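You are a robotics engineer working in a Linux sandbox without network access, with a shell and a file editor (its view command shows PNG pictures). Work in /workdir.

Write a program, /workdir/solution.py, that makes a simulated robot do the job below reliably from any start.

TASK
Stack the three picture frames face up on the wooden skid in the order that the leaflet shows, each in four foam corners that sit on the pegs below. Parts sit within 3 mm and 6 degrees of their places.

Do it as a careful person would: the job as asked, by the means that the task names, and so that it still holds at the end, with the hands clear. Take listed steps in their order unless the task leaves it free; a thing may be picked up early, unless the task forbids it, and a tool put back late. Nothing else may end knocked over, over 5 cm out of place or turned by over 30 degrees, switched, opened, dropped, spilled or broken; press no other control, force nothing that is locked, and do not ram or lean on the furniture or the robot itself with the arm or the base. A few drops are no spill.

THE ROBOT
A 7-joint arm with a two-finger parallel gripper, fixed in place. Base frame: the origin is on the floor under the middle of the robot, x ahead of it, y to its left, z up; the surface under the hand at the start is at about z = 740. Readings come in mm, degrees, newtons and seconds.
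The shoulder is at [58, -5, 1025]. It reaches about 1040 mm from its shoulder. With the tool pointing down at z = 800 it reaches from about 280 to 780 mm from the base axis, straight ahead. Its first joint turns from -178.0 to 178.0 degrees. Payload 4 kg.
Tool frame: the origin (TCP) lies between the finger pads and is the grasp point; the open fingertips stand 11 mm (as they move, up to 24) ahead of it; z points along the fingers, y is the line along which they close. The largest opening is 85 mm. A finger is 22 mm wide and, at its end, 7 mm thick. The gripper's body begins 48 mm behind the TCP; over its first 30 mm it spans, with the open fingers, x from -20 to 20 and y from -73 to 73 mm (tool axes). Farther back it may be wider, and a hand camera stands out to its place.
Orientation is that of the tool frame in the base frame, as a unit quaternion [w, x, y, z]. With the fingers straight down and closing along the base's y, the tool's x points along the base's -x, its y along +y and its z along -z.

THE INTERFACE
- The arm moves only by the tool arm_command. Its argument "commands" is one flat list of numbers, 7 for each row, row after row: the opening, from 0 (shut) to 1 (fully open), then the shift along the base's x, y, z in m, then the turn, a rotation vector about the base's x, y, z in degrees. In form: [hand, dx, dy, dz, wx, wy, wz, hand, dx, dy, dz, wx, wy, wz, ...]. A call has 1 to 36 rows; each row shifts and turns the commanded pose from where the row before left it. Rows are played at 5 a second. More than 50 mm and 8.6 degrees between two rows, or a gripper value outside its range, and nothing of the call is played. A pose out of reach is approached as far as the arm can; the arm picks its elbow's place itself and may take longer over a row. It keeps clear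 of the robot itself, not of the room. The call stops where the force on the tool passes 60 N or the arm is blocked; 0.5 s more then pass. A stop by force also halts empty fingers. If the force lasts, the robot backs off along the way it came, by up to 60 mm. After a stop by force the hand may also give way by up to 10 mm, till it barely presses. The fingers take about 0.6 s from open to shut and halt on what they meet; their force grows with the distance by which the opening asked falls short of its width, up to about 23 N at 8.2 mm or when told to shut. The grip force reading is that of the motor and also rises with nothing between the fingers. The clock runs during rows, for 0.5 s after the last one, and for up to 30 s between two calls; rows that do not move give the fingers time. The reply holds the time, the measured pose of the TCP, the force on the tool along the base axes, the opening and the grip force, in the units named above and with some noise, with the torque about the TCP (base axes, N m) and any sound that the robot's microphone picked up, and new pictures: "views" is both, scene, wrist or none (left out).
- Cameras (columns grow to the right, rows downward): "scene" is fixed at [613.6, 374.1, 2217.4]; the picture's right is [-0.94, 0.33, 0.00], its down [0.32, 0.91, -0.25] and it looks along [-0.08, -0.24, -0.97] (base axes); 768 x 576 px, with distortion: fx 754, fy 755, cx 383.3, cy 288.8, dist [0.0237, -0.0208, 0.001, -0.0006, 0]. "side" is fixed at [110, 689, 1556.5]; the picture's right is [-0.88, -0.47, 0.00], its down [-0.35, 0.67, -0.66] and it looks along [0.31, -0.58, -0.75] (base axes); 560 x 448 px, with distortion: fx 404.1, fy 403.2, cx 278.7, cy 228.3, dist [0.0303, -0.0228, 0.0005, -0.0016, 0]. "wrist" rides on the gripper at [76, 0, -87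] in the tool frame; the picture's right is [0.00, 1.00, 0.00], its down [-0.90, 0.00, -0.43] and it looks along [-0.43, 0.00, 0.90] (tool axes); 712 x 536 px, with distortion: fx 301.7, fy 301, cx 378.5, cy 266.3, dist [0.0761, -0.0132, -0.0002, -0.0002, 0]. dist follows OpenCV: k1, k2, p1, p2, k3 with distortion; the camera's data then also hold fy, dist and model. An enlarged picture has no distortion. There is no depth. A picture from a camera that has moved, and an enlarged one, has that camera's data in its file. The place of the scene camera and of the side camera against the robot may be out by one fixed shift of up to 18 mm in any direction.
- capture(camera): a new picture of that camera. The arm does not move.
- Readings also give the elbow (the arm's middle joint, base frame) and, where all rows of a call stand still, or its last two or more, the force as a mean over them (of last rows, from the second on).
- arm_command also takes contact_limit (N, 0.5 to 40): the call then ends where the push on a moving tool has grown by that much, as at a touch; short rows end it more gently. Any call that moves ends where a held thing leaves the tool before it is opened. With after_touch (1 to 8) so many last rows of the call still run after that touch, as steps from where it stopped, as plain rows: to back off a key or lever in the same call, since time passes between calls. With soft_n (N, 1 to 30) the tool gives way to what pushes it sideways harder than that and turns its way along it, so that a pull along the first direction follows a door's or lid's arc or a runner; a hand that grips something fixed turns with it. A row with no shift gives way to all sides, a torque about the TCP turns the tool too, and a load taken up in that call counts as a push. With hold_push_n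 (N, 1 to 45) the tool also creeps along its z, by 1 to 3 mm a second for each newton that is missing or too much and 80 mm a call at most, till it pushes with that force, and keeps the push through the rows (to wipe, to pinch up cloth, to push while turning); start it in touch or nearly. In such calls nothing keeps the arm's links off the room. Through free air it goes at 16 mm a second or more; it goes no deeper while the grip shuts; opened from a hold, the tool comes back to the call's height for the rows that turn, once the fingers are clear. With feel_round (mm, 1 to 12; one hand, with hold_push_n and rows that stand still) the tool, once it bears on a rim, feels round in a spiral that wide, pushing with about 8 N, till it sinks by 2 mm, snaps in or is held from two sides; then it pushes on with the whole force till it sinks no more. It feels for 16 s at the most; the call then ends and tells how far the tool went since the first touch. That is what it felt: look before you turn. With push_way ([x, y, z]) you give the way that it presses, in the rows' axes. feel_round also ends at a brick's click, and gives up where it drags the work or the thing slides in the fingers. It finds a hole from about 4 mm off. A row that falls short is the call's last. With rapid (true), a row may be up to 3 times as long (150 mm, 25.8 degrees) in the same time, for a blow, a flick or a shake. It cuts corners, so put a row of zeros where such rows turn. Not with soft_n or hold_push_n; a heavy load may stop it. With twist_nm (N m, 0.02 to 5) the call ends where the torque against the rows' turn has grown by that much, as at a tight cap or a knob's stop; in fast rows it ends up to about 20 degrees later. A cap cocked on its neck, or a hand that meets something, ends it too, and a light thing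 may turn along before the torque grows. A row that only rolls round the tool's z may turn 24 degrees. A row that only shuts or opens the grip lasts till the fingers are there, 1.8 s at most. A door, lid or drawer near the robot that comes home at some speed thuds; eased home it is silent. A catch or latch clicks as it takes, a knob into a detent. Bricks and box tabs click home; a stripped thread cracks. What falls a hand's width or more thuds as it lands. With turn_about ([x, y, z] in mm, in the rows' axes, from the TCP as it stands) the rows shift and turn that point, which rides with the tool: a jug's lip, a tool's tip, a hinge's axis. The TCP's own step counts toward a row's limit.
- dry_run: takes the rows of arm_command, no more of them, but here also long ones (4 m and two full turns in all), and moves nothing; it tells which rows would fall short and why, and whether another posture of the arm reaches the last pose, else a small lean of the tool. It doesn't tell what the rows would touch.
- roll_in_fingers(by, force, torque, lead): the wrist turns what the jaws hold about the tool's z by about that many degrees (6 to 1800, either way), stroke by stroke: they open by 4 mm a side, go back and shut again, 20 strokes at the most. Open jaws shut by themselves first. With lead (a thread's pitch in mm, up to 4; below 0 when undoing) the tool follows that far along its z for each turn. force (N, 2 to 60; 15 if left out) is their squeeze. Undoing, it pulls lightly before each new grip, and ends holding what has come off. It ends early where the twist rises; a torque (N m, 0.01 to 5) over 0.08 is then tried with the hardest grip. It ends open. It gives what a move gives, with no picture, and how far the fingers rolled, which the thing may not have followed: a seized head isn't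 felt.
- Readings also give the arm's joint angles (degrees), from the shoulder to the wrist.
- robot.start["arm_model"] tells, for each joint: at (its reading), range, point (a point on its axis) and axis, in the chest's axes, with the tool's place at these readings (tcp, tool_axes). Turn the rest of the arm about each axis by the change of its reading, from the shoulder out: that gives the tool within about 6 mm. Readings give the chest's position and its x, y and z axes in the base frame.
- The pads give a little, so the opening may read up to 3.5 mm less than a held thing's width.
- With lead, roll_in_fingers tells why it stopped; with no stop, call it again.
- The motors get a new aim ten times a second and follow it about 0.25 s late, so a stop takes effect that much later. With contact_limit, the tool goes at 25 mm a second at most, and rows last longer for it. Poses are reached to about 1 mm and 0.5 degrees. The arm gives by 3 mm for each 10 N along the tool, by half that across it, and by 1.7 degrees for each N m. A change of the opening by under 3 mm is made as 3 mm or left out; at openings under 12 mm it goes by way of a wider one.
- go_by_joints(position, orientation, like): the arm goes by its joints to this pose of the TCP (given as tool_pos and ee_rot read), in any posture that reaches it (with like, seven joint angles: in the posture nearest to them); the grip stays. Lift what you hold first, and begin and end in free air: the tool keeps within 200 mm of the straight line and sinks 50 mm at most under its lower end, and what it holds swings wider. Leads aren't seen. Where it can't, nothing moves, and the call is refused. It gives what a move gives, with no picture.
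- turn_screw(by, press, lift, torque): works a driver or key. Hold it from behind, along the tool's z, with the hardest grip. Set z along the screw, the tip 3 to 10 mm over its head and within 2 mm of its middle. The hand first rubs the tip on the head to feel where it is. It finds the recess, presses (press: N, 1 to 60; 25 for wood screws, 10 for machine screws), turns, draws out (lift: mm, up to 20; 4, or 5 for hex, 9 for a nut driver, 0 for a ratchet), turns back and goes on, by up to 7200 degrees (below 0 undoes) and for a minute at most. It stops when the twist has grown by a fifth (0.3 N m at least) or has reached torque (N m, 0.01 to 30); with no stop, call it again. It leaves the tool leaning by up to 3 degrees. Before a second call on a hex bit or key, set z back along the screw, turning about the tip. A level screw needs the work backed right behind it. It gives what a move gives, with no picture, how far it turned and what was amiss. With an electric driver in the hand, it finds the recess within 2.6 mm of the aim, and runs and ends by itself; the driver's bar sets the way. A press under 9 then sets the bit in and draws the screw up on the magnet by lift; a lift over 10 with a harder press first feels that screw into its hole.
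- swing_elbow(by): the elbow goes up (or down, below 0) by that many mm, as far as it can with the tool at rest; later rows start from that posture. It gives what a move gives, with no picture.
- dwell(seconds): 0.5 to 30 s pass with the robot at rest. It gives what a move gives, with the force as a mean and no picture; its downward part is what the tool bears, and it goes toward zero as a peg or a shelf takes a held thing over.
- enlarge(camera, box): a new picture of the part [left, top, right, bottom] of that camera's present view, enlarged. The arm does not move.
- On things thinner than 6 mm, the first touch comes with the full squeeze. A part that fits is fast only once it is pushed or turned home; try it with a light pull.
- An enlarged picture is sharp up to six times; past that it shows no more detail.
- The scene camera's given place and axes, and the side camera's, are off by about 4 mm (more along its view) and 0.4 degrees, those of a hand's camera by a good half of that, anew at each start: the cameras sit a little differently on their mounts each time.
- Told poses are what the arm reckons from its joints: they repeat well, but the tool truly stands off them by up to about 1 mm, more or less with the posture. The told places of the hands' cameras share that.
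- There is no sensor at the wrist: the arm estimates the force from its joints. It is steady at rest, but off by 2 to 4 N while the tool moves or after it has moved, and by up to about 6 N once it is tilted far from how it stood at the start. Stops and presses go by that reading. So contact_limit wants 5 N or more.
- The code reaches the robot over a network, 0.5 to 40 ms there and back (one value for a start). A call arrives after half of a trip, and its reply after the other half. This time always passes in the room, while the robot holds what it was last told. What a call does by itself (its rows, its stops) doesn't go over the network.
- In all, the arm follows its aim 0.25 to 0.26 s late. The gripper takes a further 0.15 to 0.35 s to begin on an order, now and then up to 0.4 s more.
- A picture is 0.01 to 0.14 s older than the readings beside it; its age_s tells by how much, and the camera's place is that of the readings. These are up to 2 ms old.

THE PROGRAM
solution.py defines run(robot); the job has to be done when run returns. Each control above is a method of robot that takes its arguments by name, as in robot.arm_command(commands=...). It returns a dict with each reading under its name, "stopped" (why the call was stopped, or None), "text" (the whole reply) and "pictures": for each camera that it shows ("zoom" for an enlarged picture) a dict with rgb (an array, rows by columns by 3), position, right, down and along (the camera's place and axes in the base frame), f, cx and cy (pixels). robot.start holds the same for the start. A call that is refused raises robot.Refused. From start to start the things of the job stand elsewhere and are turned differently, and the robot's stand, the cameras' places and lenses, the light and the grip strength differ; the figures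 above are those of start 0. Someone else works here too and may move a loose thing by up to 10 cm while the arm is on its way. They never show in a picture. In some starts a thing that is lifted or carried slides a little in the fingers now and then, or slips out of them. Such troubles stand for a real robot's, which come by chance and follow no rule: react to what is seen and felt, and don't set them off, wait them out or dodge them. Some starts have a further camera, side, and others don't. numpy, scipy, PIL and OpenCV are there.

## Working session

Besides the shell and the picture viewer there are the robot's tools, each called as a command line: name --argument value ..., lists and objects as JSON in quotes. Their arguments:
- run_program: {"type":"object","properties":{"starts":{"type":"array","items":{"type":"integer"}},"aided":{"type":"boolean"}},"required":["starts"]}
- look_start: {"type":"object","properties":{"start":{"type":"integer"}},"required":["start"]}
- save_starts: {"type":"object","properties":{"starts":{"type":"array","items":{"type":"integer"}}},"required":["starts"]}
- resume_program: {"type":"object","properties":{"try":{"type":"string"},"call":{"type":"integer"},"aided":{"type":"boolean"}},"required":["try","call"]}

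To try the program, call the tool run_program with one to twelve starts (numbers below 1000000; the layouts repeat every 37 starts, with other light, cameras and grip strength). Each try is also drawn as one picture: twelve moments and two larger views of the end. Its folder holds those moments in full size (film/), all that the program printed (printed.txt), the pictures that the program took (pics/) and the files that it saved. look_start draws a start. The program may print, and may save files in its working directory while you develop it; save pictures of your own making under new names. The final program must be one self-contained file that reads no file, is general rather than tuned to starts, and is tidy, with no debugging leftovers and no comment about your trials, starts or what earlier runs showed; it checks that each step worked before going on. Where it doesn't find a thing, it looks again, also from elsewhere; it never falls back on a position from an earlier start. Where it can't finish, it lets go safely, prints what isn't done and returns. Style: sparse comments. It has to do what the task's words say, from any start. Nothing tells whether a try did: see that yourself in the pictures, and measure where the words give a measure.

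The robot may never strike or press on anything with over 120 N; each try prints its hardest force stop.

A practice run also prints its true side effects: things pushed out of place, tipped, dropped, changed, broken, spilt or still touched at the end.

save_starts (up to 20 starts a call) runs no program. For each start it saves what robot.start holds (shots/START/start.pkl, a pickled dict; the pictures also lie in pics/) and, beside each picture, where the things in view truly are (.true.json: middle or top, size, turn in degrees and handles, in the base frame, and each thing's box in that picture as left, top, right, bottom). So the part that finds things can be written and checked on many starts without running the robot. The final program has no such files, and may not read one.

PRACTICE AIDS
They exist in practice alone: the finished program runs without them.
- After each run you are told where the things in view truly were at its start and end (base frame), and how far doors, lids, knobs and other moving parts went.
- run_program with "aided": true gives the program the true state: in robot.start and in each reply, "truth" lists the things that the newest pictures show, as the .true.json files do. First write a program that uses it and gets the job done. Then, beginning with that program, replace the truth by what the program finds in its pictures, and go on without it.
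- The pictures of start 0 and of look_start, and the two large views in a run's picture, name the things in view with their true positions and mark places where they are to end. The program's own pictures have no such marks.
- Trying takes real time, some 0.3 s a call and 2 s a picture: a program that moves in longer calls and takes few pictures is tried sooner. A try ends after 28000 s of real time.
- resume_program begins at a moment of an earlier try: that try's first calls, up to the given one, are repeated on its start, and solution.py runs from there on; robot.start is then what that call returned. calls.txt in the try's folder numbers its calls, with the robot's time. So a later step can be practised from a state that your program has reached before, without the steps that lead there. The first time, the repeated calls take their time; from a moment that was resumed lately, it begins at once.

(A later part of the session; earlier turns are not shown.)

```bash
cd /workdir; cat src/e_reach.py src/f_arm.py hooks.py
```

```text
# ---------------------------------------------------------------- reach and clearance

SHOULDER = np.array([60.0, 0.0, 1025.0])
UPPER_ARM, FOREARM, HAND_LENGTH = 420.8, 314.5, 309.5
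JOINT_LOW = np.array([-150, -120, -1, 14, -125, 10, -160])
JOINT_HIGH = np.array([150, 120, 1, 143, 125, 110, 160])
WIDE_OPEN = 85.0


def joints_for(T):
    """Joint angles with the elbow straight up, or None where the pose is out of easy reach."""
    wrist = T[:3, 3] - HAND_LENGTH * T[:3, 2] - SHOULDER
    cosine = (wrist @ wrist - UPPER_ARM ** 2 - FOREARM ** 2) / (2 * UPPER_ARM * FOREARM)
    if abs(cosine) > 1:
        return None
    elbow = np.degrees(np.arccos(cosine))
    bend = heading([UPPER_ARM + FOREARM * cosine, FOREARM * np.sqrt(1 - cosine ** 2)])
    base, shoulder = heading(wrist), heading([wrist[2], norm(wrist[:2])]) - bend
    M = (rot("z", base) @ rot("y", shoulder + elbow)).T @ T[:3, :3] @ rot("z", 180)
    joints = np.array([base, shoulder, 0, elbow, -heading(M[:, 2]), tilt_of(M), -heading([-M[2, 0], M[2, 1]])])
    return joints if np.all((joints > JOINT_LOW) & (joints < JOINT_HIGH)) else None


def strain(T):
    """A cost that grows as a pose nears the joints' limits."""
    joints = joints_for(T)
    if joints is None:
        return np.inf
    room = np.minimum(joints - JOINT_LOW, JOINT_HIGH - joints)[3:]
    return float(np.square((1 - room / [12, 40, 15, 50]).clip(min=0)).sum())


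def forearm_points(T):
    base, shoulder = joints_for(T)[:2]
    elbow = SHOULDER + rot("z", base) @ rot("y", shoulder) @ UP * UPPER_ARM
    return np.linspace(elbow, T[:3, 3] - HAND_LENGTH * T[:3, 2], 10)


def clearance(points, obstacles, horizon=70.0):
    """The least distance of the points from the obstacles, up to the horizon."""
    least = horizon
    for shape, T in obstacles:
        near = points[norm(points - apply(T, shape.middle)) < shape.radius + horizon]
        near = near[near[:, 2] < apply(T, shape.vertices)[:, 2].max() + horizon]
        if len(near):
            least = min(least, shape.distance(apply(inverse(T), near)).min() - shape.berth)
    return least


def to_polar(T):
    """Azimuth, radius, height, roll and lean of a tool pose, about the arm's first axis."""
    offset = T[:3, 3] - SHOULDER
    R = rot("z", -heading(offset)) @ T[:3, :3]
    lean = unit(np.cross(-UP, R[:, 2])) * lean_of(T)
    return np.r_[heading(offset), norm(offset[:2]), T[2, 3], heading(from_rotvec(-lean) @ R[:, 0]), lean[:2]]


def from_polar(polar):
    azimuth, radius, height, roll, *lean = polar
    R = from_rotvec([*lean, 0]) @ rot("z", roll) @ rot("x", 180)
    return pose(rot("z", azimuth), SHOULDER * [1, 1, 0]) @ pose(R, [radius, 0, height])


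def polar_path(stops):
    path = []
    for a, b in zip(stops, stops[1:]):
        sweep = np.radians(b[0] - a[0]) * max(a[1], b[1])
        turn = abs(b[0] - a[0] + b[3] - a[3]) + norm(b[4:] - a[4:])
        count = int(np.ceil(max(norm([sweep, *(b - a)[1:3]]) / 30, turn / 7, abs(b[3] - a[3]) / 8)))
        path += [from_polar(polar) for polar in np.linspace(a, b, count + 1)[1:]]
    return path


def raised(polar, level):
    """The pose lifted to a level, and drawn in as far as that takes."""
    high = polar.copy()
    high[2] = max(polar[2], level)
    while high[2] > polar[2] and high[1] > 550 and strain(from_polar(high)) > 2:
        high[1] -= 15
    return high


def routes(start, goal):
    """Paths that rise, swing round the arm's base and come down; the low ones first."""
    a, b = to_polar(start), to_polar(goal)
    for level in np.arange(min(a[2], b[2]), 1200, 30.0):
        high_a, high_b = raised(a, level), raised(b, level)
        yield polar_path([a, high_a, high_b, b])
        for radius in (480, 380):
            near_a, near_b = high_a.copy(), high_b.copy()
            near_a[1], near_b[1] = min(a[1], radius + 4 * norm(a[4:])), min(b[1], radius + 4 * norm(b[4:]))
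            yield polar_path([a, high_a, near_a, near_b, high_b, b])
        middle = (high_a + high_b) / 2
        middle[1], middle[4:] = 500, 0
        yield polar_path([a, high_a, middle, high_b, b])


def backed(T, by):
    return T @ pose(p=(0, 0, -by))


def way_out(tool):
    """Poses from a grasp to free air: back along the fingers, then up."""
    return [tool, backed(tool, 30), shifted(backed(tool, 30), 40 * UP)]


Grasp = collections.namedtuple("Grasp", "tool width opening grip soft cost")


def grasps_at(point, closing, width, gaps, cost, soft=False):
    """Tool poses in a part's frame that close on a point, from every side. Foam gets a light grip."""
    closing = np.array(closing, float)
    for side, angle, gap in itertools.product((1, -1), range(-180, 180, 5), gaps):
        y, z = side * closing, from_rotvec(closing * angle) @ -UP
        tool = backed(pose(np.c_[np.cross(y, z), y, z], point), finger_reach(width) - 11)
        yield Grasp(tool, width, width + gap, width - (3 if soft else 8), closing * soft, cost + (gaps[0] - gap) / 6)


def corner_grasps():
    grasps = []
    for order in ([0, 1, 2], [1, 0, 2]):
        for point, closing, width, cost in (((-14, 0, 18), (0, 1, 0), CORNER_WIDTH, 0),
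                                            ((-6, 0, 18), (0, 1, 0), CORNER_WIDTH, 1),
                                            ((0, 0, 9), (0, 1, 0), CORNER_WIDTH, 3),
                                            ((-16.6, 9, 28), (1, 0, 0), 15.0, 6),
                                            ((-16.6, 12, 32), (1, 0, 0), 15.0, 9)):
            grasps += grasps_at(np.array(point)[order], np.array(closing)[order], width, (16, 8), cost, soft=True)
    return grasps


def frame_grasps():
    grasps = []
    for side, height in itertools.product((1, -1), (14.5, 18.5)):
        for along in (0, -22, 22, -42, 42):
            grasps += grasps_at((along, side * 49, height), (0, 1, 0), BAR_WIDTH, (20, 10),
                                abs(along) / 10 + (height - 14.5) / 2)
        grasps += grasps_at((side * 69, 0, height), (1, 0, 0), BAR_WIDTH, (20, 10), 3 + (height - 14.5) / 2)
    return grasps


GRASPS = {CORNER: corner_grasps(), FRAME: frame_grasps()}


# ---------------------------------------------------------------- the robot

class Trouble(Exception):
    """A step did not work."""


class NoWay(Trouble):
    """The hand cannot get to a pose."""


class Arm:
    """The robot's controls, in poses and views."""

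    def __init__(self, robot):
        self.robot = robot
        self.note(robot.start)
        self.asked = WIDE_OPEN
        self.lens = robot.start["pictures"].get("wrist") or robot.capture(camera="wrist")["pictures"]["wrist"]
        self.told_mount = inverse(self.tool) @ told_camera(self.lens)
        self.mount = self.told_mount

    def note(self, reply):
        self.tool = pose(Rotation.from_quat(np.roll(reply["ee_rot"], -1)).as_matrix(), reply["tool_pos"])
        self.opening, self.grip_force = reply["opening"], reply["grip_force"]
        self.joints = np.array(reply["joint angles"])
        return reply["stopped"]

    def play(self, steps, **options):
        rows = [[self.asked / WIDE_OPEN, *step[:3] / 1000, *step[3:]] for step in steps]
        for first in range(0, len(rows), 36):
            commands = [float(value) for row in rows[first:first + 36] for value in row]
            stopped = self.note(self.robot.arm_command(commands=commands, **options))
            if stopped:
                return stopped
        return None

    def follow(self, path, pace=35.0, **options):
        """Moves through the poses; returns why it was stopped, if it was."""
        steps = []
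        for a, b in zip([self.tool, *path], path):
            step = difference(a, b)
            count = int(max(norm(step[:3]) / pace, norm(step[3:]) / 8)) + 1
            steps += [step / count] * count
        return self.play(steps + [np.zeros(6)], **options)

    def settle(self, goal, within=0.55):
        """Works off what a move has left over."""
        for _ in range(2):
            step = difference(self.tool, goal)
            if norm(step[:2]) < within and abs(step[2]) < 1.5 and norm(step[3:]) < 0.6:
                return
            self.follow([goal])

    def set_opening(self, opening):
        if opening != self.asked:
            self.asked = opening
            self.play([np.zeros(6)] * 4)

    def is_gripping(self):
        return self.opening > self.asked + 1.3 or self.grip_force > 2.5

    def go_by_joints(self, goal):
        joints = joints_for(goal)
        if joints is None:
            return False
        orientation = np.roll(Rotation.from_matrix(goal[:3, :3]).as_quat(), 1)
        try:
            return not self.note(self.robot.go_by_joints(position=goal[:3, 3].tolist(),
                                                         orientation=orientation.tolist(), like=joints.tolist()))
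        except self.robot.Refused:
            return False

    def is_at(self, goal):
        step = difference(self.tool, goal)
        return norm(step[:3]) < 5 and norm(step[3:]) < 3

    def view_of(self, picture):
        camera = self.tool @ self.mount @ inverse(self.tool @ self.told_mount) @ told_camera(picture)
        return View(picture, camera, [(hand_shape(round(self.opening)), self.tool)])

    def look(self):
        return self.view_of(self.robot.capture(camera="wrist")["pictures"]["wrist"])

    def zoom(self, points):
        """An enlarged view round the points."""
        wide = View(self.lens, self.tool @ self.mount)
        pixels, size = wide.project(points), np.array([wide.width, wide.height])
        low, high = pixels.min(axis=0).clip(0, size), pixels.max(axis=0).clip(0, size)
        half = size / 2 * np.clip(((high - low + 24) / size).max(), 0.2, 1)
        middle = ((low + high) / 2).clip(half, size - half)
        bounds = [int(value) for value in (*(middle - half), *(middle + half))]
        return self.view_of(self.robot.enlarge(camera="wrist", box=bounds)["pictures"]["zoom"])

    def viewpoint(self, target, eye, side):
        """The tool pose that shows the target clear of the fingers, with the camera on the given side."""
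        sight = unit(target - eye)
        across = unit(np.cross(sight, rot("z", side)[:, 0]))
        R = np.c_[np.cross(across, sight), across, sight] @ rot("y", 10)
        return pose(R, eye - R @ self.mount[:3, 3])




# ================================================================ DEV HOOKS
import time, pickle, traceback, sys, os, re
np.set_printoptions(suppress=True, precision=1, linewidth=200)
_log = None
_S = {"n": 0, "arm": None, "calls": 0, "t0": time.time(), "clock": 0, "aided": False, "count": collections.Counter()}
def L(*a):
    global _log
    if _log is None: _log = open("log.txt", "w")
    print(f"[{_S['calls']:3d} {_S['clock']:6.1f} {time.process_time():5.0f}]", *a, file=_log, flush=True)
def ps(T): return f"{T[:3,3]} yaw {heading(T[:,0]):.1f} tilt {tilt_of(T):.1f}"
class _Robot:
    def __init__(s, r): s.r = r; s.start = r.start; s.Refused = r.Refused
    def __getattr__(s, name):
        f = getattr(s.r, name)
        def call(**k):
            try: out = f(**k)
            except s.r.Refused as e:
                L("REFUSED", name, e); raise
            _S["calls"] += 1; _S["clock"] = out.get("clock", _S["clock"]); _S["truth"] = out.get("truth")
            if name not in ("capture", "enlarge"):
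                extra = [l for l in out["text"].split("\n") if l and not any(l.startswith(x) for x in ("clock", "tool_pos", "ee_rot", "contact_f", "wrist_t", "opening", "grip_f", "joint a", "elbow", "chest", "mean f", "truth"))]
                L("  .", name[:5], len(k.get("commands", [])) // 7, np.array(out["tool_pos"]), "F", out["contact_force"], "op", out["opening"], out["grip_force"], np.array(out["joint angles"]).round().astype(int), " | ".join(extra)[:170])
            return out
        return call
_view_of = Arm.view_of
def view_of(s, picture):
    v = _view_of(s, picture); _S["n"] += 1; v.n = _S["n"]
    pic = {k: x for k, x in picture.items() if k != "rgb"}
    pic["png"] = cv2.imencode(".jpg", v.rgb, [cv2.IMWRITE_JPEG_QUALITY, 97, cv2.IMWRITE_JPEG_SAMPLING_FACTOR, cv2.IMWRITE_JPEG_SAMPLING_FACTOR_444])[1]
    j = _S.get("job")
    st = dict(loose=[(t.name, t.T) for t in j.loose], placed=[(t.name, t.T) for t in j.placed], stack=j.stack and j.stack.T, leaflet=j.leaflet and j.leaflet.T, held=j.held and j.held.name, in_hand=j.in_hand, width=j.grasp and j.grasp.width, ground=j.ground)
    pickle.dump(dict(pic=pic, camera=v.camera, tool=s.tool, opening=s.opening, mount=s.mount, state=st, call=_S["calls"], truth=_S.get("truth")), open(f"v{v.n:03d}.pkl", "wb"))
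    return v
Arm.view_of = view_of
_refine = refine
def refine(view, shape, T, *a, **k):
    F = _refine(view, shape, T, *a, **k)
    who = sys._getframe(1).f_code.co_name
    if who not in ("<listcomp>", "<genexpr>", "fits_near"):
        L("   fit", who, "v", view.n, f"sup {F.support:.2f} share {F.share:.2f}", ps(F.T), "d", difference(T, F.T))
    return F
_fits_near = fits_near
def fits_near(view, shape, guesses, *a, **k):
    Fs = _fits_near(view, shape, guesses, *a, **k); F = Fs[0]
    L("   best", sys._getframe(1).f_code.co_name, "v", view.n, "C" if shape is CORNER else "F", f"sup {F.support:.2f} share {F.share:.2f}", ps(F.T))
    return Fs
_fit_mount = fit_mount
def fit_mount(views, tools, mount, skid):
    r = _fit_mount(views, tools, mount, skid); L("   mount", np.round(difference(mount, r[0]), 2).tolist(), ps(r[1]), round(r[2], 2)); return r
def _show(x):
    if isinstance(x, Thing): return f"<{x.name}{'?'*x.doubt} {ps(x.T)}>"
    if isinstance(x, Plan): return f"<plan w{x.grasp.width} o{x.grasp.opening} c{x.grasp.cost:.1f} lean {lean_of(x.tool):.0f} roll {to_polar(x.tool)[3]:.0f} slot {None if x.slot is None else x.slot[:3,3]}>"
    if isinstance(x, np.ndarray): return ps(x) if x.shape == (4, 4) else str(x)
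    if isinstance(x, (list, tuple)): return "[" + ", ".join(_show(y) for y in x[:3]) + "]"
    if isinstance(x, Grasp): return f"w{x.width} o{x.opening} c{x.cost:.1f}"
    if isinstance(x, Shape): return 'C' if x is CORNER else 'F'
    if isinstance(x, View): return f"v{x.n}"
    return str(x)
def _wrap(cls, name):
    f = getattr(cls, name)
    def g(s, *a, **k):
        L(">", name, *[_show(x) for x in a]); _S["count"][name] += 1
        if _S["aided"] and "inject" in globals(): inject(s, name, _S["count"][name], *a)
        before = list(s.loose); doubt = name == 'locate' and a[0].doubt
        try: r = f(s, *a, **k)
        except Trouble as e:
            L("! TROUBLE in", name, e); raise
        if r is not None: L("<", name, _show(r))
        if name == "locate" and (a[0].doubt or doubt): L("  now", _show(a[0]))
        if name == "scan":
            if s.missing() or before != s.loose: L("  missing", dict(s.missing()), "GONE" if any(t not in s.loose for t in before) else "", *[_show(t) for t in before if t not in s.loose], "NEW" if any(t not in before for t in s.loose) else "", *[_show(t) for t in s.loose if t not in before])
        return r
    setattr(cls, name, g)
for _n in "survey scan calibrate read_leaflet choose take put set_down press_home let_go inspect find_stack locate add_to_stack take_stock check_stack look_around loosen stand_down".split():
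    if hasattr(Job, _n): _wrap(Job, _n)
_init = Job.__init__
def init(s, *a):
    _init(s, *a); _S["job"] = s
Job.__init__ = init
_print = print
def print(*a, **k):
    if "file" not in k: L("PRINT", *a)
    _print(*a, **k)
_run = run
def run(robot):
    _S["aided"] = "truth" in robot.start; L(os.getcwd(), "aided", _S["aided"])
    _S["key"] = np.round(robot.start["tool_pos"], 1).tolist(); L("key", _S["key"])
    try: _run(_Robot(robot))
    except Exception:
        print(traceback.format_exc()[-1500:])
    print("calls", _S["calls"], "clock", _S["clock"], "cpu", round(time.process_time()), "real", round(time.time() - _S["t0"]))
```

```bash
cd /workdir; cat src/g_bench.py
```

```text
# ---------------------------------------------------------------- the table and what is on it

class Thing:
    """While there is doubt about a thing, it counts as missing, but the hand still keeps clear of it."""

    def __init__(self, shape, T, name, doubt=0, seen_from=None):
        self.shape, self.T, self.name, self.doubt, self.seen_from = shape, T, name, doubt, seen_from
        self.failed_grips = []

    @property
    def centre(self):
        return apply(self.T, self.shape.middle)

    @property
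    def bounds(self):
        return apply(self.T, self.shape.vertices)

    @property
    def posed(self):
        return self.shape, self.T


def bearing(point):
    return heading(point[:2] - SHOULDER[:2])


def at_bearing(azimuth, radius, height):
    return SHOULDER * [1, 1, 0] + rot("z", azimuth) @ [radius, 0, height]


def within_reach(point):
    return 170 < norm((point - SHOULDER)[:2]) < 1000


def padded(points, by):
    return (points[:, None] + box((-by, by), (-by, by), [0])).reshape(-1, 3)


def eyes_over(point, height, offsets):
    """Camera places over a point, shifted outward and to the left as seen from the robot."""
    return [[*point[:2], height] + rot("z", bearing(point)) @ [*offset, 0] for offset in offsets]


def gap_between(shape, A, B):
    return norm(apply(A, shape.vertices) - apply(B, shape.vertices)).max()


def sits_at(shape, T, seat):
    return norm((T - seat)[:2, 3]) < 2.5 and gap_between(shape, T, seat) < 4.5


class Bench:
    """Knows where the things are and moves the hand among them."""

    def __init__(self, arm):
        self.arm = arm
        self.loose, self.placed, self.ground = [], [], []
        self.stack = self.leaflet = None
        self.held = self.in_hand = self.grasp = None
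        self.searches = 0

    def obstacles(self, *without):
        things = [thing for thing in (*self.loose, self.stack, self.leaflet) if thing and thing not in without]
        return [thing.posed for thing in things] + [(COLUMN, pose(p=SHOULDER))]

    def doubtful(self):
        return [thing for thing in self.loose if thing.doubt]

    def screens(self, *without):
        """What may hide a thing from the camera."""
        held = [(self.held.shape, self.arm.tool @ self.in_hand)] if self.held else []
        return self.obstacles(*without, *self.doubtful()) + held

    def named(self, name):
        return [thing for thing in self.loose if thing.name == name]

    def missing(self):
        things = (*self.loose, *self.placed, self.stack, self.held)
        known = [thing.name for thing in things if thing and not thing.doubt]
        return collections.Counter(["skid", *PARTS]) - collections.Counter(known)

    def set_placed(self, parts):
        """The parts' poses are in the skid's frame. Pictures of the stack are matched with its top parts."""
        self.placed = parts
        self.stack.shape = Shape()
        self.stack.shape.add_shape(SKID, pose(), True)
        for part in parts:
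            self.stack.shape.add_shape(*part.posed, part.T[2, 3] >= parts[-1].T[2, 3] - CORNER_HEIGHT)

    def add_to_stack(self, part, slot):
        self.loose.remove(part)
        self.set_placed([*self.placed, Thing(part.shape, slot, part.name)])

    def loosen(self, parts):
        """These placed parts and all that are above them count as loose again."""
        lowest = min(part.T[2, 3] for part in parts)
        freed = [part for part in self.placed if part in parts or part.T[2, 3] > lowest]
        self.loose += [Thing(part.shape, self.stack.T @ part.T, part.name, part.doubt) for part in freed]
        self.set_placed([part for part in self.placed if part not in freed])

    def is_on_stack(self, thing):
        x, y, z = apply(inverse(self.stack.T) @ thing.T, thing.shape.points).T
        return bool(np.any((np.abs(x) < 98) & (np.abs(y) < 78) & (z > 0)))

    def room(self, tool, points, obstacles):
        if joints_for(tool) is None:
            return -np.inf
        return min(clearance(apply(tool, points), obstacles), clearance(forearm_points(tool), obstacles) - 50)

    def load_points(self):
        points = hand_shape(round(self.arm.opening)).points
        return np.vstack([points, apply(self.in_hand, self.held.shape.points[::3])]) if self.held else points

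    def route(self, goal):
        points, obstacles = self.load_points(), self.obstacles()
        ends = [(tool, clearance(apply(tool, points), obstacles) - 1.5) for tool in (self.arm.tool, goal)]
        lowest = min(TABLE + 55, *(apply(tool, points)[:, 2].min() - 3 for tool, _ in ends))

        def is_safe(tool):
            margin = min(15, *(room + 0.1 * max(0, norm((tool - end)[:2, 3]) - 30) for end, room in ends))
            return apply(tool, points)[:, 2].min() >= lowest and self.room(tool, points, obstacles) >= margin

        for path in routes(self.arm.tool, goal):
            if all(joints_for(tool) is not None for tool in path[1:]) and all(map(is_safe, path[1:])):
                return path
        raise NoWay("there is no clear way")

    def move(self, path, **options):
        stopped = self.arm.follow(path, **options)
        self.check_hold()
        return stopped

    def check_hold(self):
        if self.held and not self.arm.is_gripping():
            part, self.held = self.held, None
            raise Trouble(f"the {title(part.name)} slipped out of the fingers")

    def rise(self, by):
        self.move([from_polar(raised(to_polar(self.arm.tool), self.arm.tool[2, 3] + by))])

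    def travel(self, goal):
        for _ in range(3):
            if self.move(self.route(goal)):
                raise Trouble("the arm was stopped on its way")
            self.mind_elbow(not self.arm.is_at(goal))
            if self.arm.is_at(goal):
                return
        raise NoWay("the arm did not arrive")

    def mind_elbow(self, stuck):
        """Brings an elbow that has drifted aside back up; the hand dips meanwhile."""
        drift = abs(self.arm.joints[2])
        if stuck or drift > 22:
            dip = min(8 + 0.012 * drift ** 2, 65)
            spare = min(self.room(self.arm.tool, self.load_points(), self.obstacles()),
                        apply(self.arm.tool, self.load_points())[:, 2].min() - TABLE - BOARD)
            if spare < dip and (stuck or drift > 45):
                self.rise(dip)
            elif spare < dip:
                return
            self.arm.go_by_joints(self.arm.tool)
            self.check_hold()

    def look_from(self, target, eyes, rolls=(90, -90, 45, -45, 0, 130, -130)):
        """Goes to the first viewpoint that can be reached."""
        for eye, roll in itertools.product(eyes, rolls):
            tool = self.arm.viewpoint(target, eye, bearing(eye) + roll)
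            if self.room(tool, self.load_points(), self.obstacles()) > 15:
                with contextlib.suppress(NoWay):
                    self.travel(tool)
                    return True
        return False


class Lookout(Bench):
    """Finds and measures the things with the hand's camera."""

    def shows(self, view, thing):
        others = self.screens(thing, self.stack, *self.loose) if thing is self.stack else self.screens(thing)
        return view.sees(padded(thing.centre[None], 0.5 * thing.shape.radius), others).all()

    def is_gone(self, view, thing):
        return self.shows(view, thing) and search(view, thing.shape, [thing.T], 10, 2.0, 1)[0][0] < 0.22

    def scan(self, thorough=False):
        """Brings the list of things up to date from where the camera is."""
        view = self.arm.look()
        self.loose = [thing for thing in self.loose if not self.is_gone(view, thing)]
        span = min(view.eye[2] - TABLE, 420)
        if not self.stack:
            self.find_skid(view, span)
        elif self.is_gone(view, self.stack):
            self.measure_stack(view)
        for thing in self.doubtful():
            if view.sees(padded(thing.centre[None], 0.4 * thing.shape.radius), self.screens(self.stack)).all():
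                self.locate(thing)
        self.find_frames(view, span)
        spots = [spot for spot in pale_spots(view, view.eye, 1.3 * span, TABLE + 23)
                 if self.is_unexplained(view, spot) and not self.find_corner(view, spot)]
        if thorough:
            self.find_tumbled(view, spots)

    def admit(self, view, shape, fit, doubt):
        """Lists a part if its colour and its place agree; it takes over from doubtful ones there."""
        name = name_by_colour(view, shape, fit.T, self.screens())
        if not name or fit.share < 0.25 or apply(fit.T, shape.vertices)[:, 2].min() < TABLE - 12:
            return False
        former = [thing for thing in self.named(name)
                  if shape is FRAME or thing.doubt and collides(shape, fit.T, [thing.posed])]
        if not (shape is CORNER or former or name in self.missing()) or collides(shape, fit.T, self.screens(*former)):
            return False
        self.loose = [thing for thing in self.loose if thing not in former]
        self.loose.append(Thing(shape, fit.T, name, doubt, self.arm.tool))
        return True

    def wide_search(self, view, shape, height, span, least):
        guesses = turned(pose(p=[*view.eye[:2], height]), range(0, 180, 3))
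        for score, T in search(view, shape, guesses, span, 3.0, 4):
            if score > least and within_reach(T[:3, 3]):
                yield refine(view, shape, T, (8, 4, 2), (10, 10, 3, 2, 2, 5))

    def find_skid(self, view, span):
        for rough in self.wide_search(view, SKID, TABLE + SKID_HEIGHT, span, 0.5):
            close = self.arm.zoom(padded(apply(rough.T, SKID.vertices), 10))
            fit = refine(close, SKID, rough.T, (8, 4, 2, 1.5), (10, 10, 4, 1, 1, 5))
            if fit.support > 0.55 and fit.share > 0.6:
                self.stack = Thing(SKID, fit.T, "skid")
                return

    def measure_stack(self, view):
        """Finds the stack at or near its last place; returns whether it did."""
        shape, options = self.stack.shape, dict(slack=(8, 8, 1, 0.2, 0.2, 4), others=self.screens(self.stack))
        fit = refine(view, shape, levelled(self.stack.T), (5, 2.5, 1.5), **options)
        if fit.support < 0.55:
            found = search(view, shape, turned(levelled(self.stack.T), range(-90, 90, 3)), 130, 3.0, 4)
            fit = max([fit] + [refine(view, shape, T, (8, 4, 2, 1.5), **options) for _, T in found],
                      key=lambda fit: fit.share * (fit.support - 0.25))
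        if fit.support < 0.37 or fit.share < 0.08:
            return False
        self.stack.T = fit.T
        return True

    def find_frames(self, view, span):
        for fit in self.wide_search(view, FRAME, TABLE + BOARD, span, 0.62):
            if fit.support > 0.35 and all(thing.doubt or norm((fit.T - thing.T)[:2, 3]) > 15 for thing in self.loose):
                self.admit(view, FRAME, fit, 0)

    def is_unexplained(self, view, spot):
        return (within_reach(spot) and view.sees(spot[None], self.screens())[0]
                and all(thing.doubt or norm((thing.centre - spot)[:2]) > 32 for thing in self.named("corner"))
                and foam_share(view, padded(spot[None], 5)) > 0.4)

    def find_corner(self, view, spot):
        guesses = turned(pose(p=[*spot[:2], TABLE + BOARD / 2]), range(0, 360, 10))
        score, T = search(view, CORNER, guesses, 26, 2.0, 1)[0]
        if score < 0.36:
            return False
        close = self.arm.zoom(padded(apply(T, CORNER.vertices), 15))
        fit = fits_near(close, CORNER, turned(T, range(0, 360, 10)), 10, 1.5, self.screens())[0]
        return fit.support > 0.6 and self.admit(close, CORNER, fit, int(fit.support < 0.67 or fit.share < 0.45))

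    def find_tumbled(self, view, spots):
        """Searches for missing parts that lie any way up, on the table or on the stack."""
        middle = view.eye + view.camera[:3, 2] * (TABLE - view.eye[2]) / view.camera[2, 2]
        table = [TABLE + BOARD / 2]
        regions = [(CORNER, spot, 26, table) for spot in spots[:3]] + [(FRAME, middle, 150, table)]
        if self.stack and self.shows(view, self.stack):
            levels = np.arange(self.stack.T[2, 3], self.stack.bounds[:, 2].max(), CORNER_HEIGHT)
            regions += [(shape, self.stack.centre, 110, levels) for shape in (CORNER, FRAME)]
        for shape, centre, span, levels in regions:
            if set(self.missing()) & set(["corner"] if shape is CORNER else COLOURS):
                self.inspect(shape, np.array([[*centre[:2], level] for level in levels]), span)

    def inspect(self, shape, places, span):
        view = self.arm.zoom(padded(places + 20 * UP, span + shape.radius))
        fits = tumbled_fits(view, shape, places, span, self.screens())
        return any(fit.support > 0.58 and self.admit(view, shape, fit, 1) for fit in fits)

    def locate(self, thing):
        """Measures a loose part anew. Doubt ends when two views agree, and a part that stays in doubt is struck off."""
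        view = self.arm.zoom(padded(thing.bounds, 15))
        shape, others = thing.shape, self.screens(thing)
        turns = range(0, 360, 10) if shape is CORNER else range(-15, 16, 3)
        fit = fits_near(view, shape, turned(thing.T, turns, shape.middle), 16, 2.0, others)[0]
        if thing.doubt or fit.support < 0.62:
            place = np.array([*thing.centre[:2], thing.bounds[:, 2].min()])
            fit = max(fit, tumbled_fits(view, shape, [place], 16, others)[0], key=merit)
        found = fit.support > 0.55 and name_by_colour(view, shape, fit.T, others) == thing.name
        agrees = np.abs(shape.distance(apply(inverse(thing.T) @ fit.T, shape.points))).max() < 9
        thing.doubt = 0 if found and (agrees or not thing.doubt) else thing.doubt + 1
        if found:
            thing.T, thing.seen_from = fit.T, self.arm.tool
        if thing.doubt > 3:
            self.loose.remove(thing)

    def survey(self):
        """Sweeps over the table, again and from other places, till nothing is missing."""
        for sweep, (radius, height, rolls) in enumerate(((480, 1150, (90, 60)), (600, 1150, (-90, -60)),
                                                         (380, 1150, (60, 90)), (680, 1130, (0, 30)))):
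            bearings = list(np.arange(-120, 121, 24) + 8 * sweep)
            while self.missing():
                here = bearing(self.arm.tool[:3, 3])
                things = [thing for thing in (*self.loose, self.stack) if thing and not thing.doubt]
                known = [bearing(point) for point in [*self.ground, *(thing.centre for thing in things)]] or [here]
                beyond = 24 + 10 * sweep
                ahead = [a for a in bearings if min(known) - beyond <= a <= max(known) + beyond]
                if not ahead:
                    break
                azimuth = min(ahead, key=lambda a: abs(a - here) + abs(a - np.median(known)) / 2)
                bearings.remove(azimuth)
                eye = at_bearing(azimuth, radius, height)
                if self.look_from(at_bearing(azimuth, radius + 40 * sweep, TABLE), [eye], rolls):
                    self.scan(thorough=sweep > 0)

    def look_around(self, place):
        """Searches for what is missing or in doubt, first round a place and then everywhere."""
        offsets = [(0, 0), (-110, 0), (0, 130), (90, 0), (0, -130)]
        for turn in range(len(offsets)):
            if not self.missing():
                return
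            spots = [thing.centre for thing in self.doubtful()[::-1]] + [np.array([*place[:2], TABLE + 30])]
            spot = spots[turn % len(spots)]
            eyes = eyes_over(spot, 1110, [offsets[self.searches % len(offsets)], (-160, 0), (-260, 0)])
            rolls = (-1) ** self.searches * np.array([90, 45, -90, -45, 0])
            self.searches += 1
            if self.look_from(spot, eyes, rolls):
                self.scan(thorough=True)
        self.survey()

    def stack_views(self):
        """Goes from one viewpoint over the stack to the next and measures the stack, even if it has been moved."""
        for offset in ((0, 0), (-40, 90), (-40, -90), (-90, 0)):
            centre = self.stack.centre
            eyes = eyes_over(centre, centre[2] + 330, [offset])
            if self.look_from(centre, eyes) and self.measure_stack(self.arm.look()):
                yield

    def find_stack(self):
        for _ in self.stack_views():
            return
        raise Trouble("the skid cannot be found")

    def check_stack(self):
        """Whether the placed parts are still in their places; it takes several views to rule one out."""
        suspects, against = self.placed, collections.Counter()
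        for _ in self.stack_views():
            view = self.arm.zoom(padded(self.stack.bounds, 10))
            for part in suspects:
                seat = self.stack.T @ part.T
                others = [(other.shape, self.stack.T @ other.T) for other in self.placed if other is not part]
                fit = refine(view, part.shape, seat, (4, 2, 1.5), (3, 3, 1.5, 2, 2, 4), self.screens(self.stack) + others)
                if fit.share > 0.3:
                    against[part] += 1 if fit.support < 0.4 or gap_between(part.shape, fit.T, seat) > 4.5 else -9
            suspects = [part for part in suspects if against[part] > 0]
            if not suspects:
                return True
        if not against:
            raise Trouble("the skid cannot be found")
        astray = [part for part in suspects if against[part] > 1]
        for part in astray:
            part.doubt = 1
        if astray:
            self.loosen(astray)
        return not astray

    def calibrate(self):
        """Finds how the camera really sits on the hand, and corrects what it has measured so far."""
        views, tools = [], []
        centre = self.stack.T[:3, 3]
        for roll in (90, 0, -90):
            if self.look_from(centre, eyes_over(centre, centre[2] + 330, ((0, 0), (-60, 0), (-120, 0))), [roll]):
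                views.append(self.arm.zoom(padded(self.stack.bounds, 15)))
                tools.append(self.arm.tool)
        if len(views) > 1:
            mount, skid, support = fit_mount(views, tools, self.arm.mount, self.stack.T)
            if support > 0.55:
                for thing in (*self.loose, self.leaflet):
                    thing.T = thing.seen_from @ mount @ inverse(thing.seen_from @ self.arm.mount) @ thing.T
                self.arm.mount, self.stack.T = mount, skid
                return True
        return False

    def read_leaflet(self):
        """The frames' colours from the bottom up."""
        behind = bearing(self.stack.T[:3, 3])
        for turn, height in itertools.product((0, 20, -20, 45, -45), (1210, 1270)):
            azimuth = behind + turn
            target = self.leaflet.centre if self.leaflet else at_bearing(azimuth, 760, TABLE + 130)
            if not self.look_from(target, [at_bearing(azimuth, radius, height) for radius in (370, 420)]):
                continue
            view = self.arm.look()
            facing = pose(rot("z", azimuth), at_bearing(azimuth, 700, TABLE))
            guesses = turned(facing, sorted(np.arange(-50, 51, 2.5), key=abs))
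            T = search(view, LEAFLET, guesses, 240, 6.0, 1)[0][1]
            fit = refine(view, LEAFLET, T, (16, 8, 4, 2), (20, 20, 3, 0.5, 1, 5), axes=T[:3, :3])
            if fit.support < 0.6 or fit.share < 0.6:
                continue
            self.leaflet = Thing(LEAFLET, fit.T, "leaflet", seen_from=self.arm.tool)
            patches = [step_patch(fit.T, *step) for step in LEAFLET_STEPS]
            close = self.arm.zoom(np.vstack(patches))
            order = [ink_colour(close, patch) for patch in patches]
            if set(order) == set(COLOURS):
                return order
        raise Trouble("the leaflet could not be read")

    def measure_held(self, view):
        """Updates the held part's pose in the hand; returns how far it had slid, or None if it is unclear."""
        shape, tool = self.held.shape, self.arm.tool
        before = tool @ self.in_hand
        options = dict(slack=(6, 2, 6, 4, 8, 4), axes=tool[:3, :3], soft=self.grasp.soft)
        fit = refine(view, shape, before, (4, 2, 1), **options)
        if fit.support < 0.62:
            grip = pose(p=(0, 0, finger_reach(self.grasp.width) - 11))
            slides = [tool @ grip @ pose(rot("y", angle), (x, 0, z)) @ inverse(grip) @ self.in_hand
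                      for angle in (0, -12, 12, -25, 25) for x in (0, -7, 7) for z in (0, 7)]
            fit = max((refine(view, shape, T, (5, 3, 1), **options) for T in slides), key=lambda fit: fit.support)
        if fit.support < 0.45:
            return None
        self.in_hand = inverse(tool) @ fit.T
        return gap_between(shape, fit.T, before)
```

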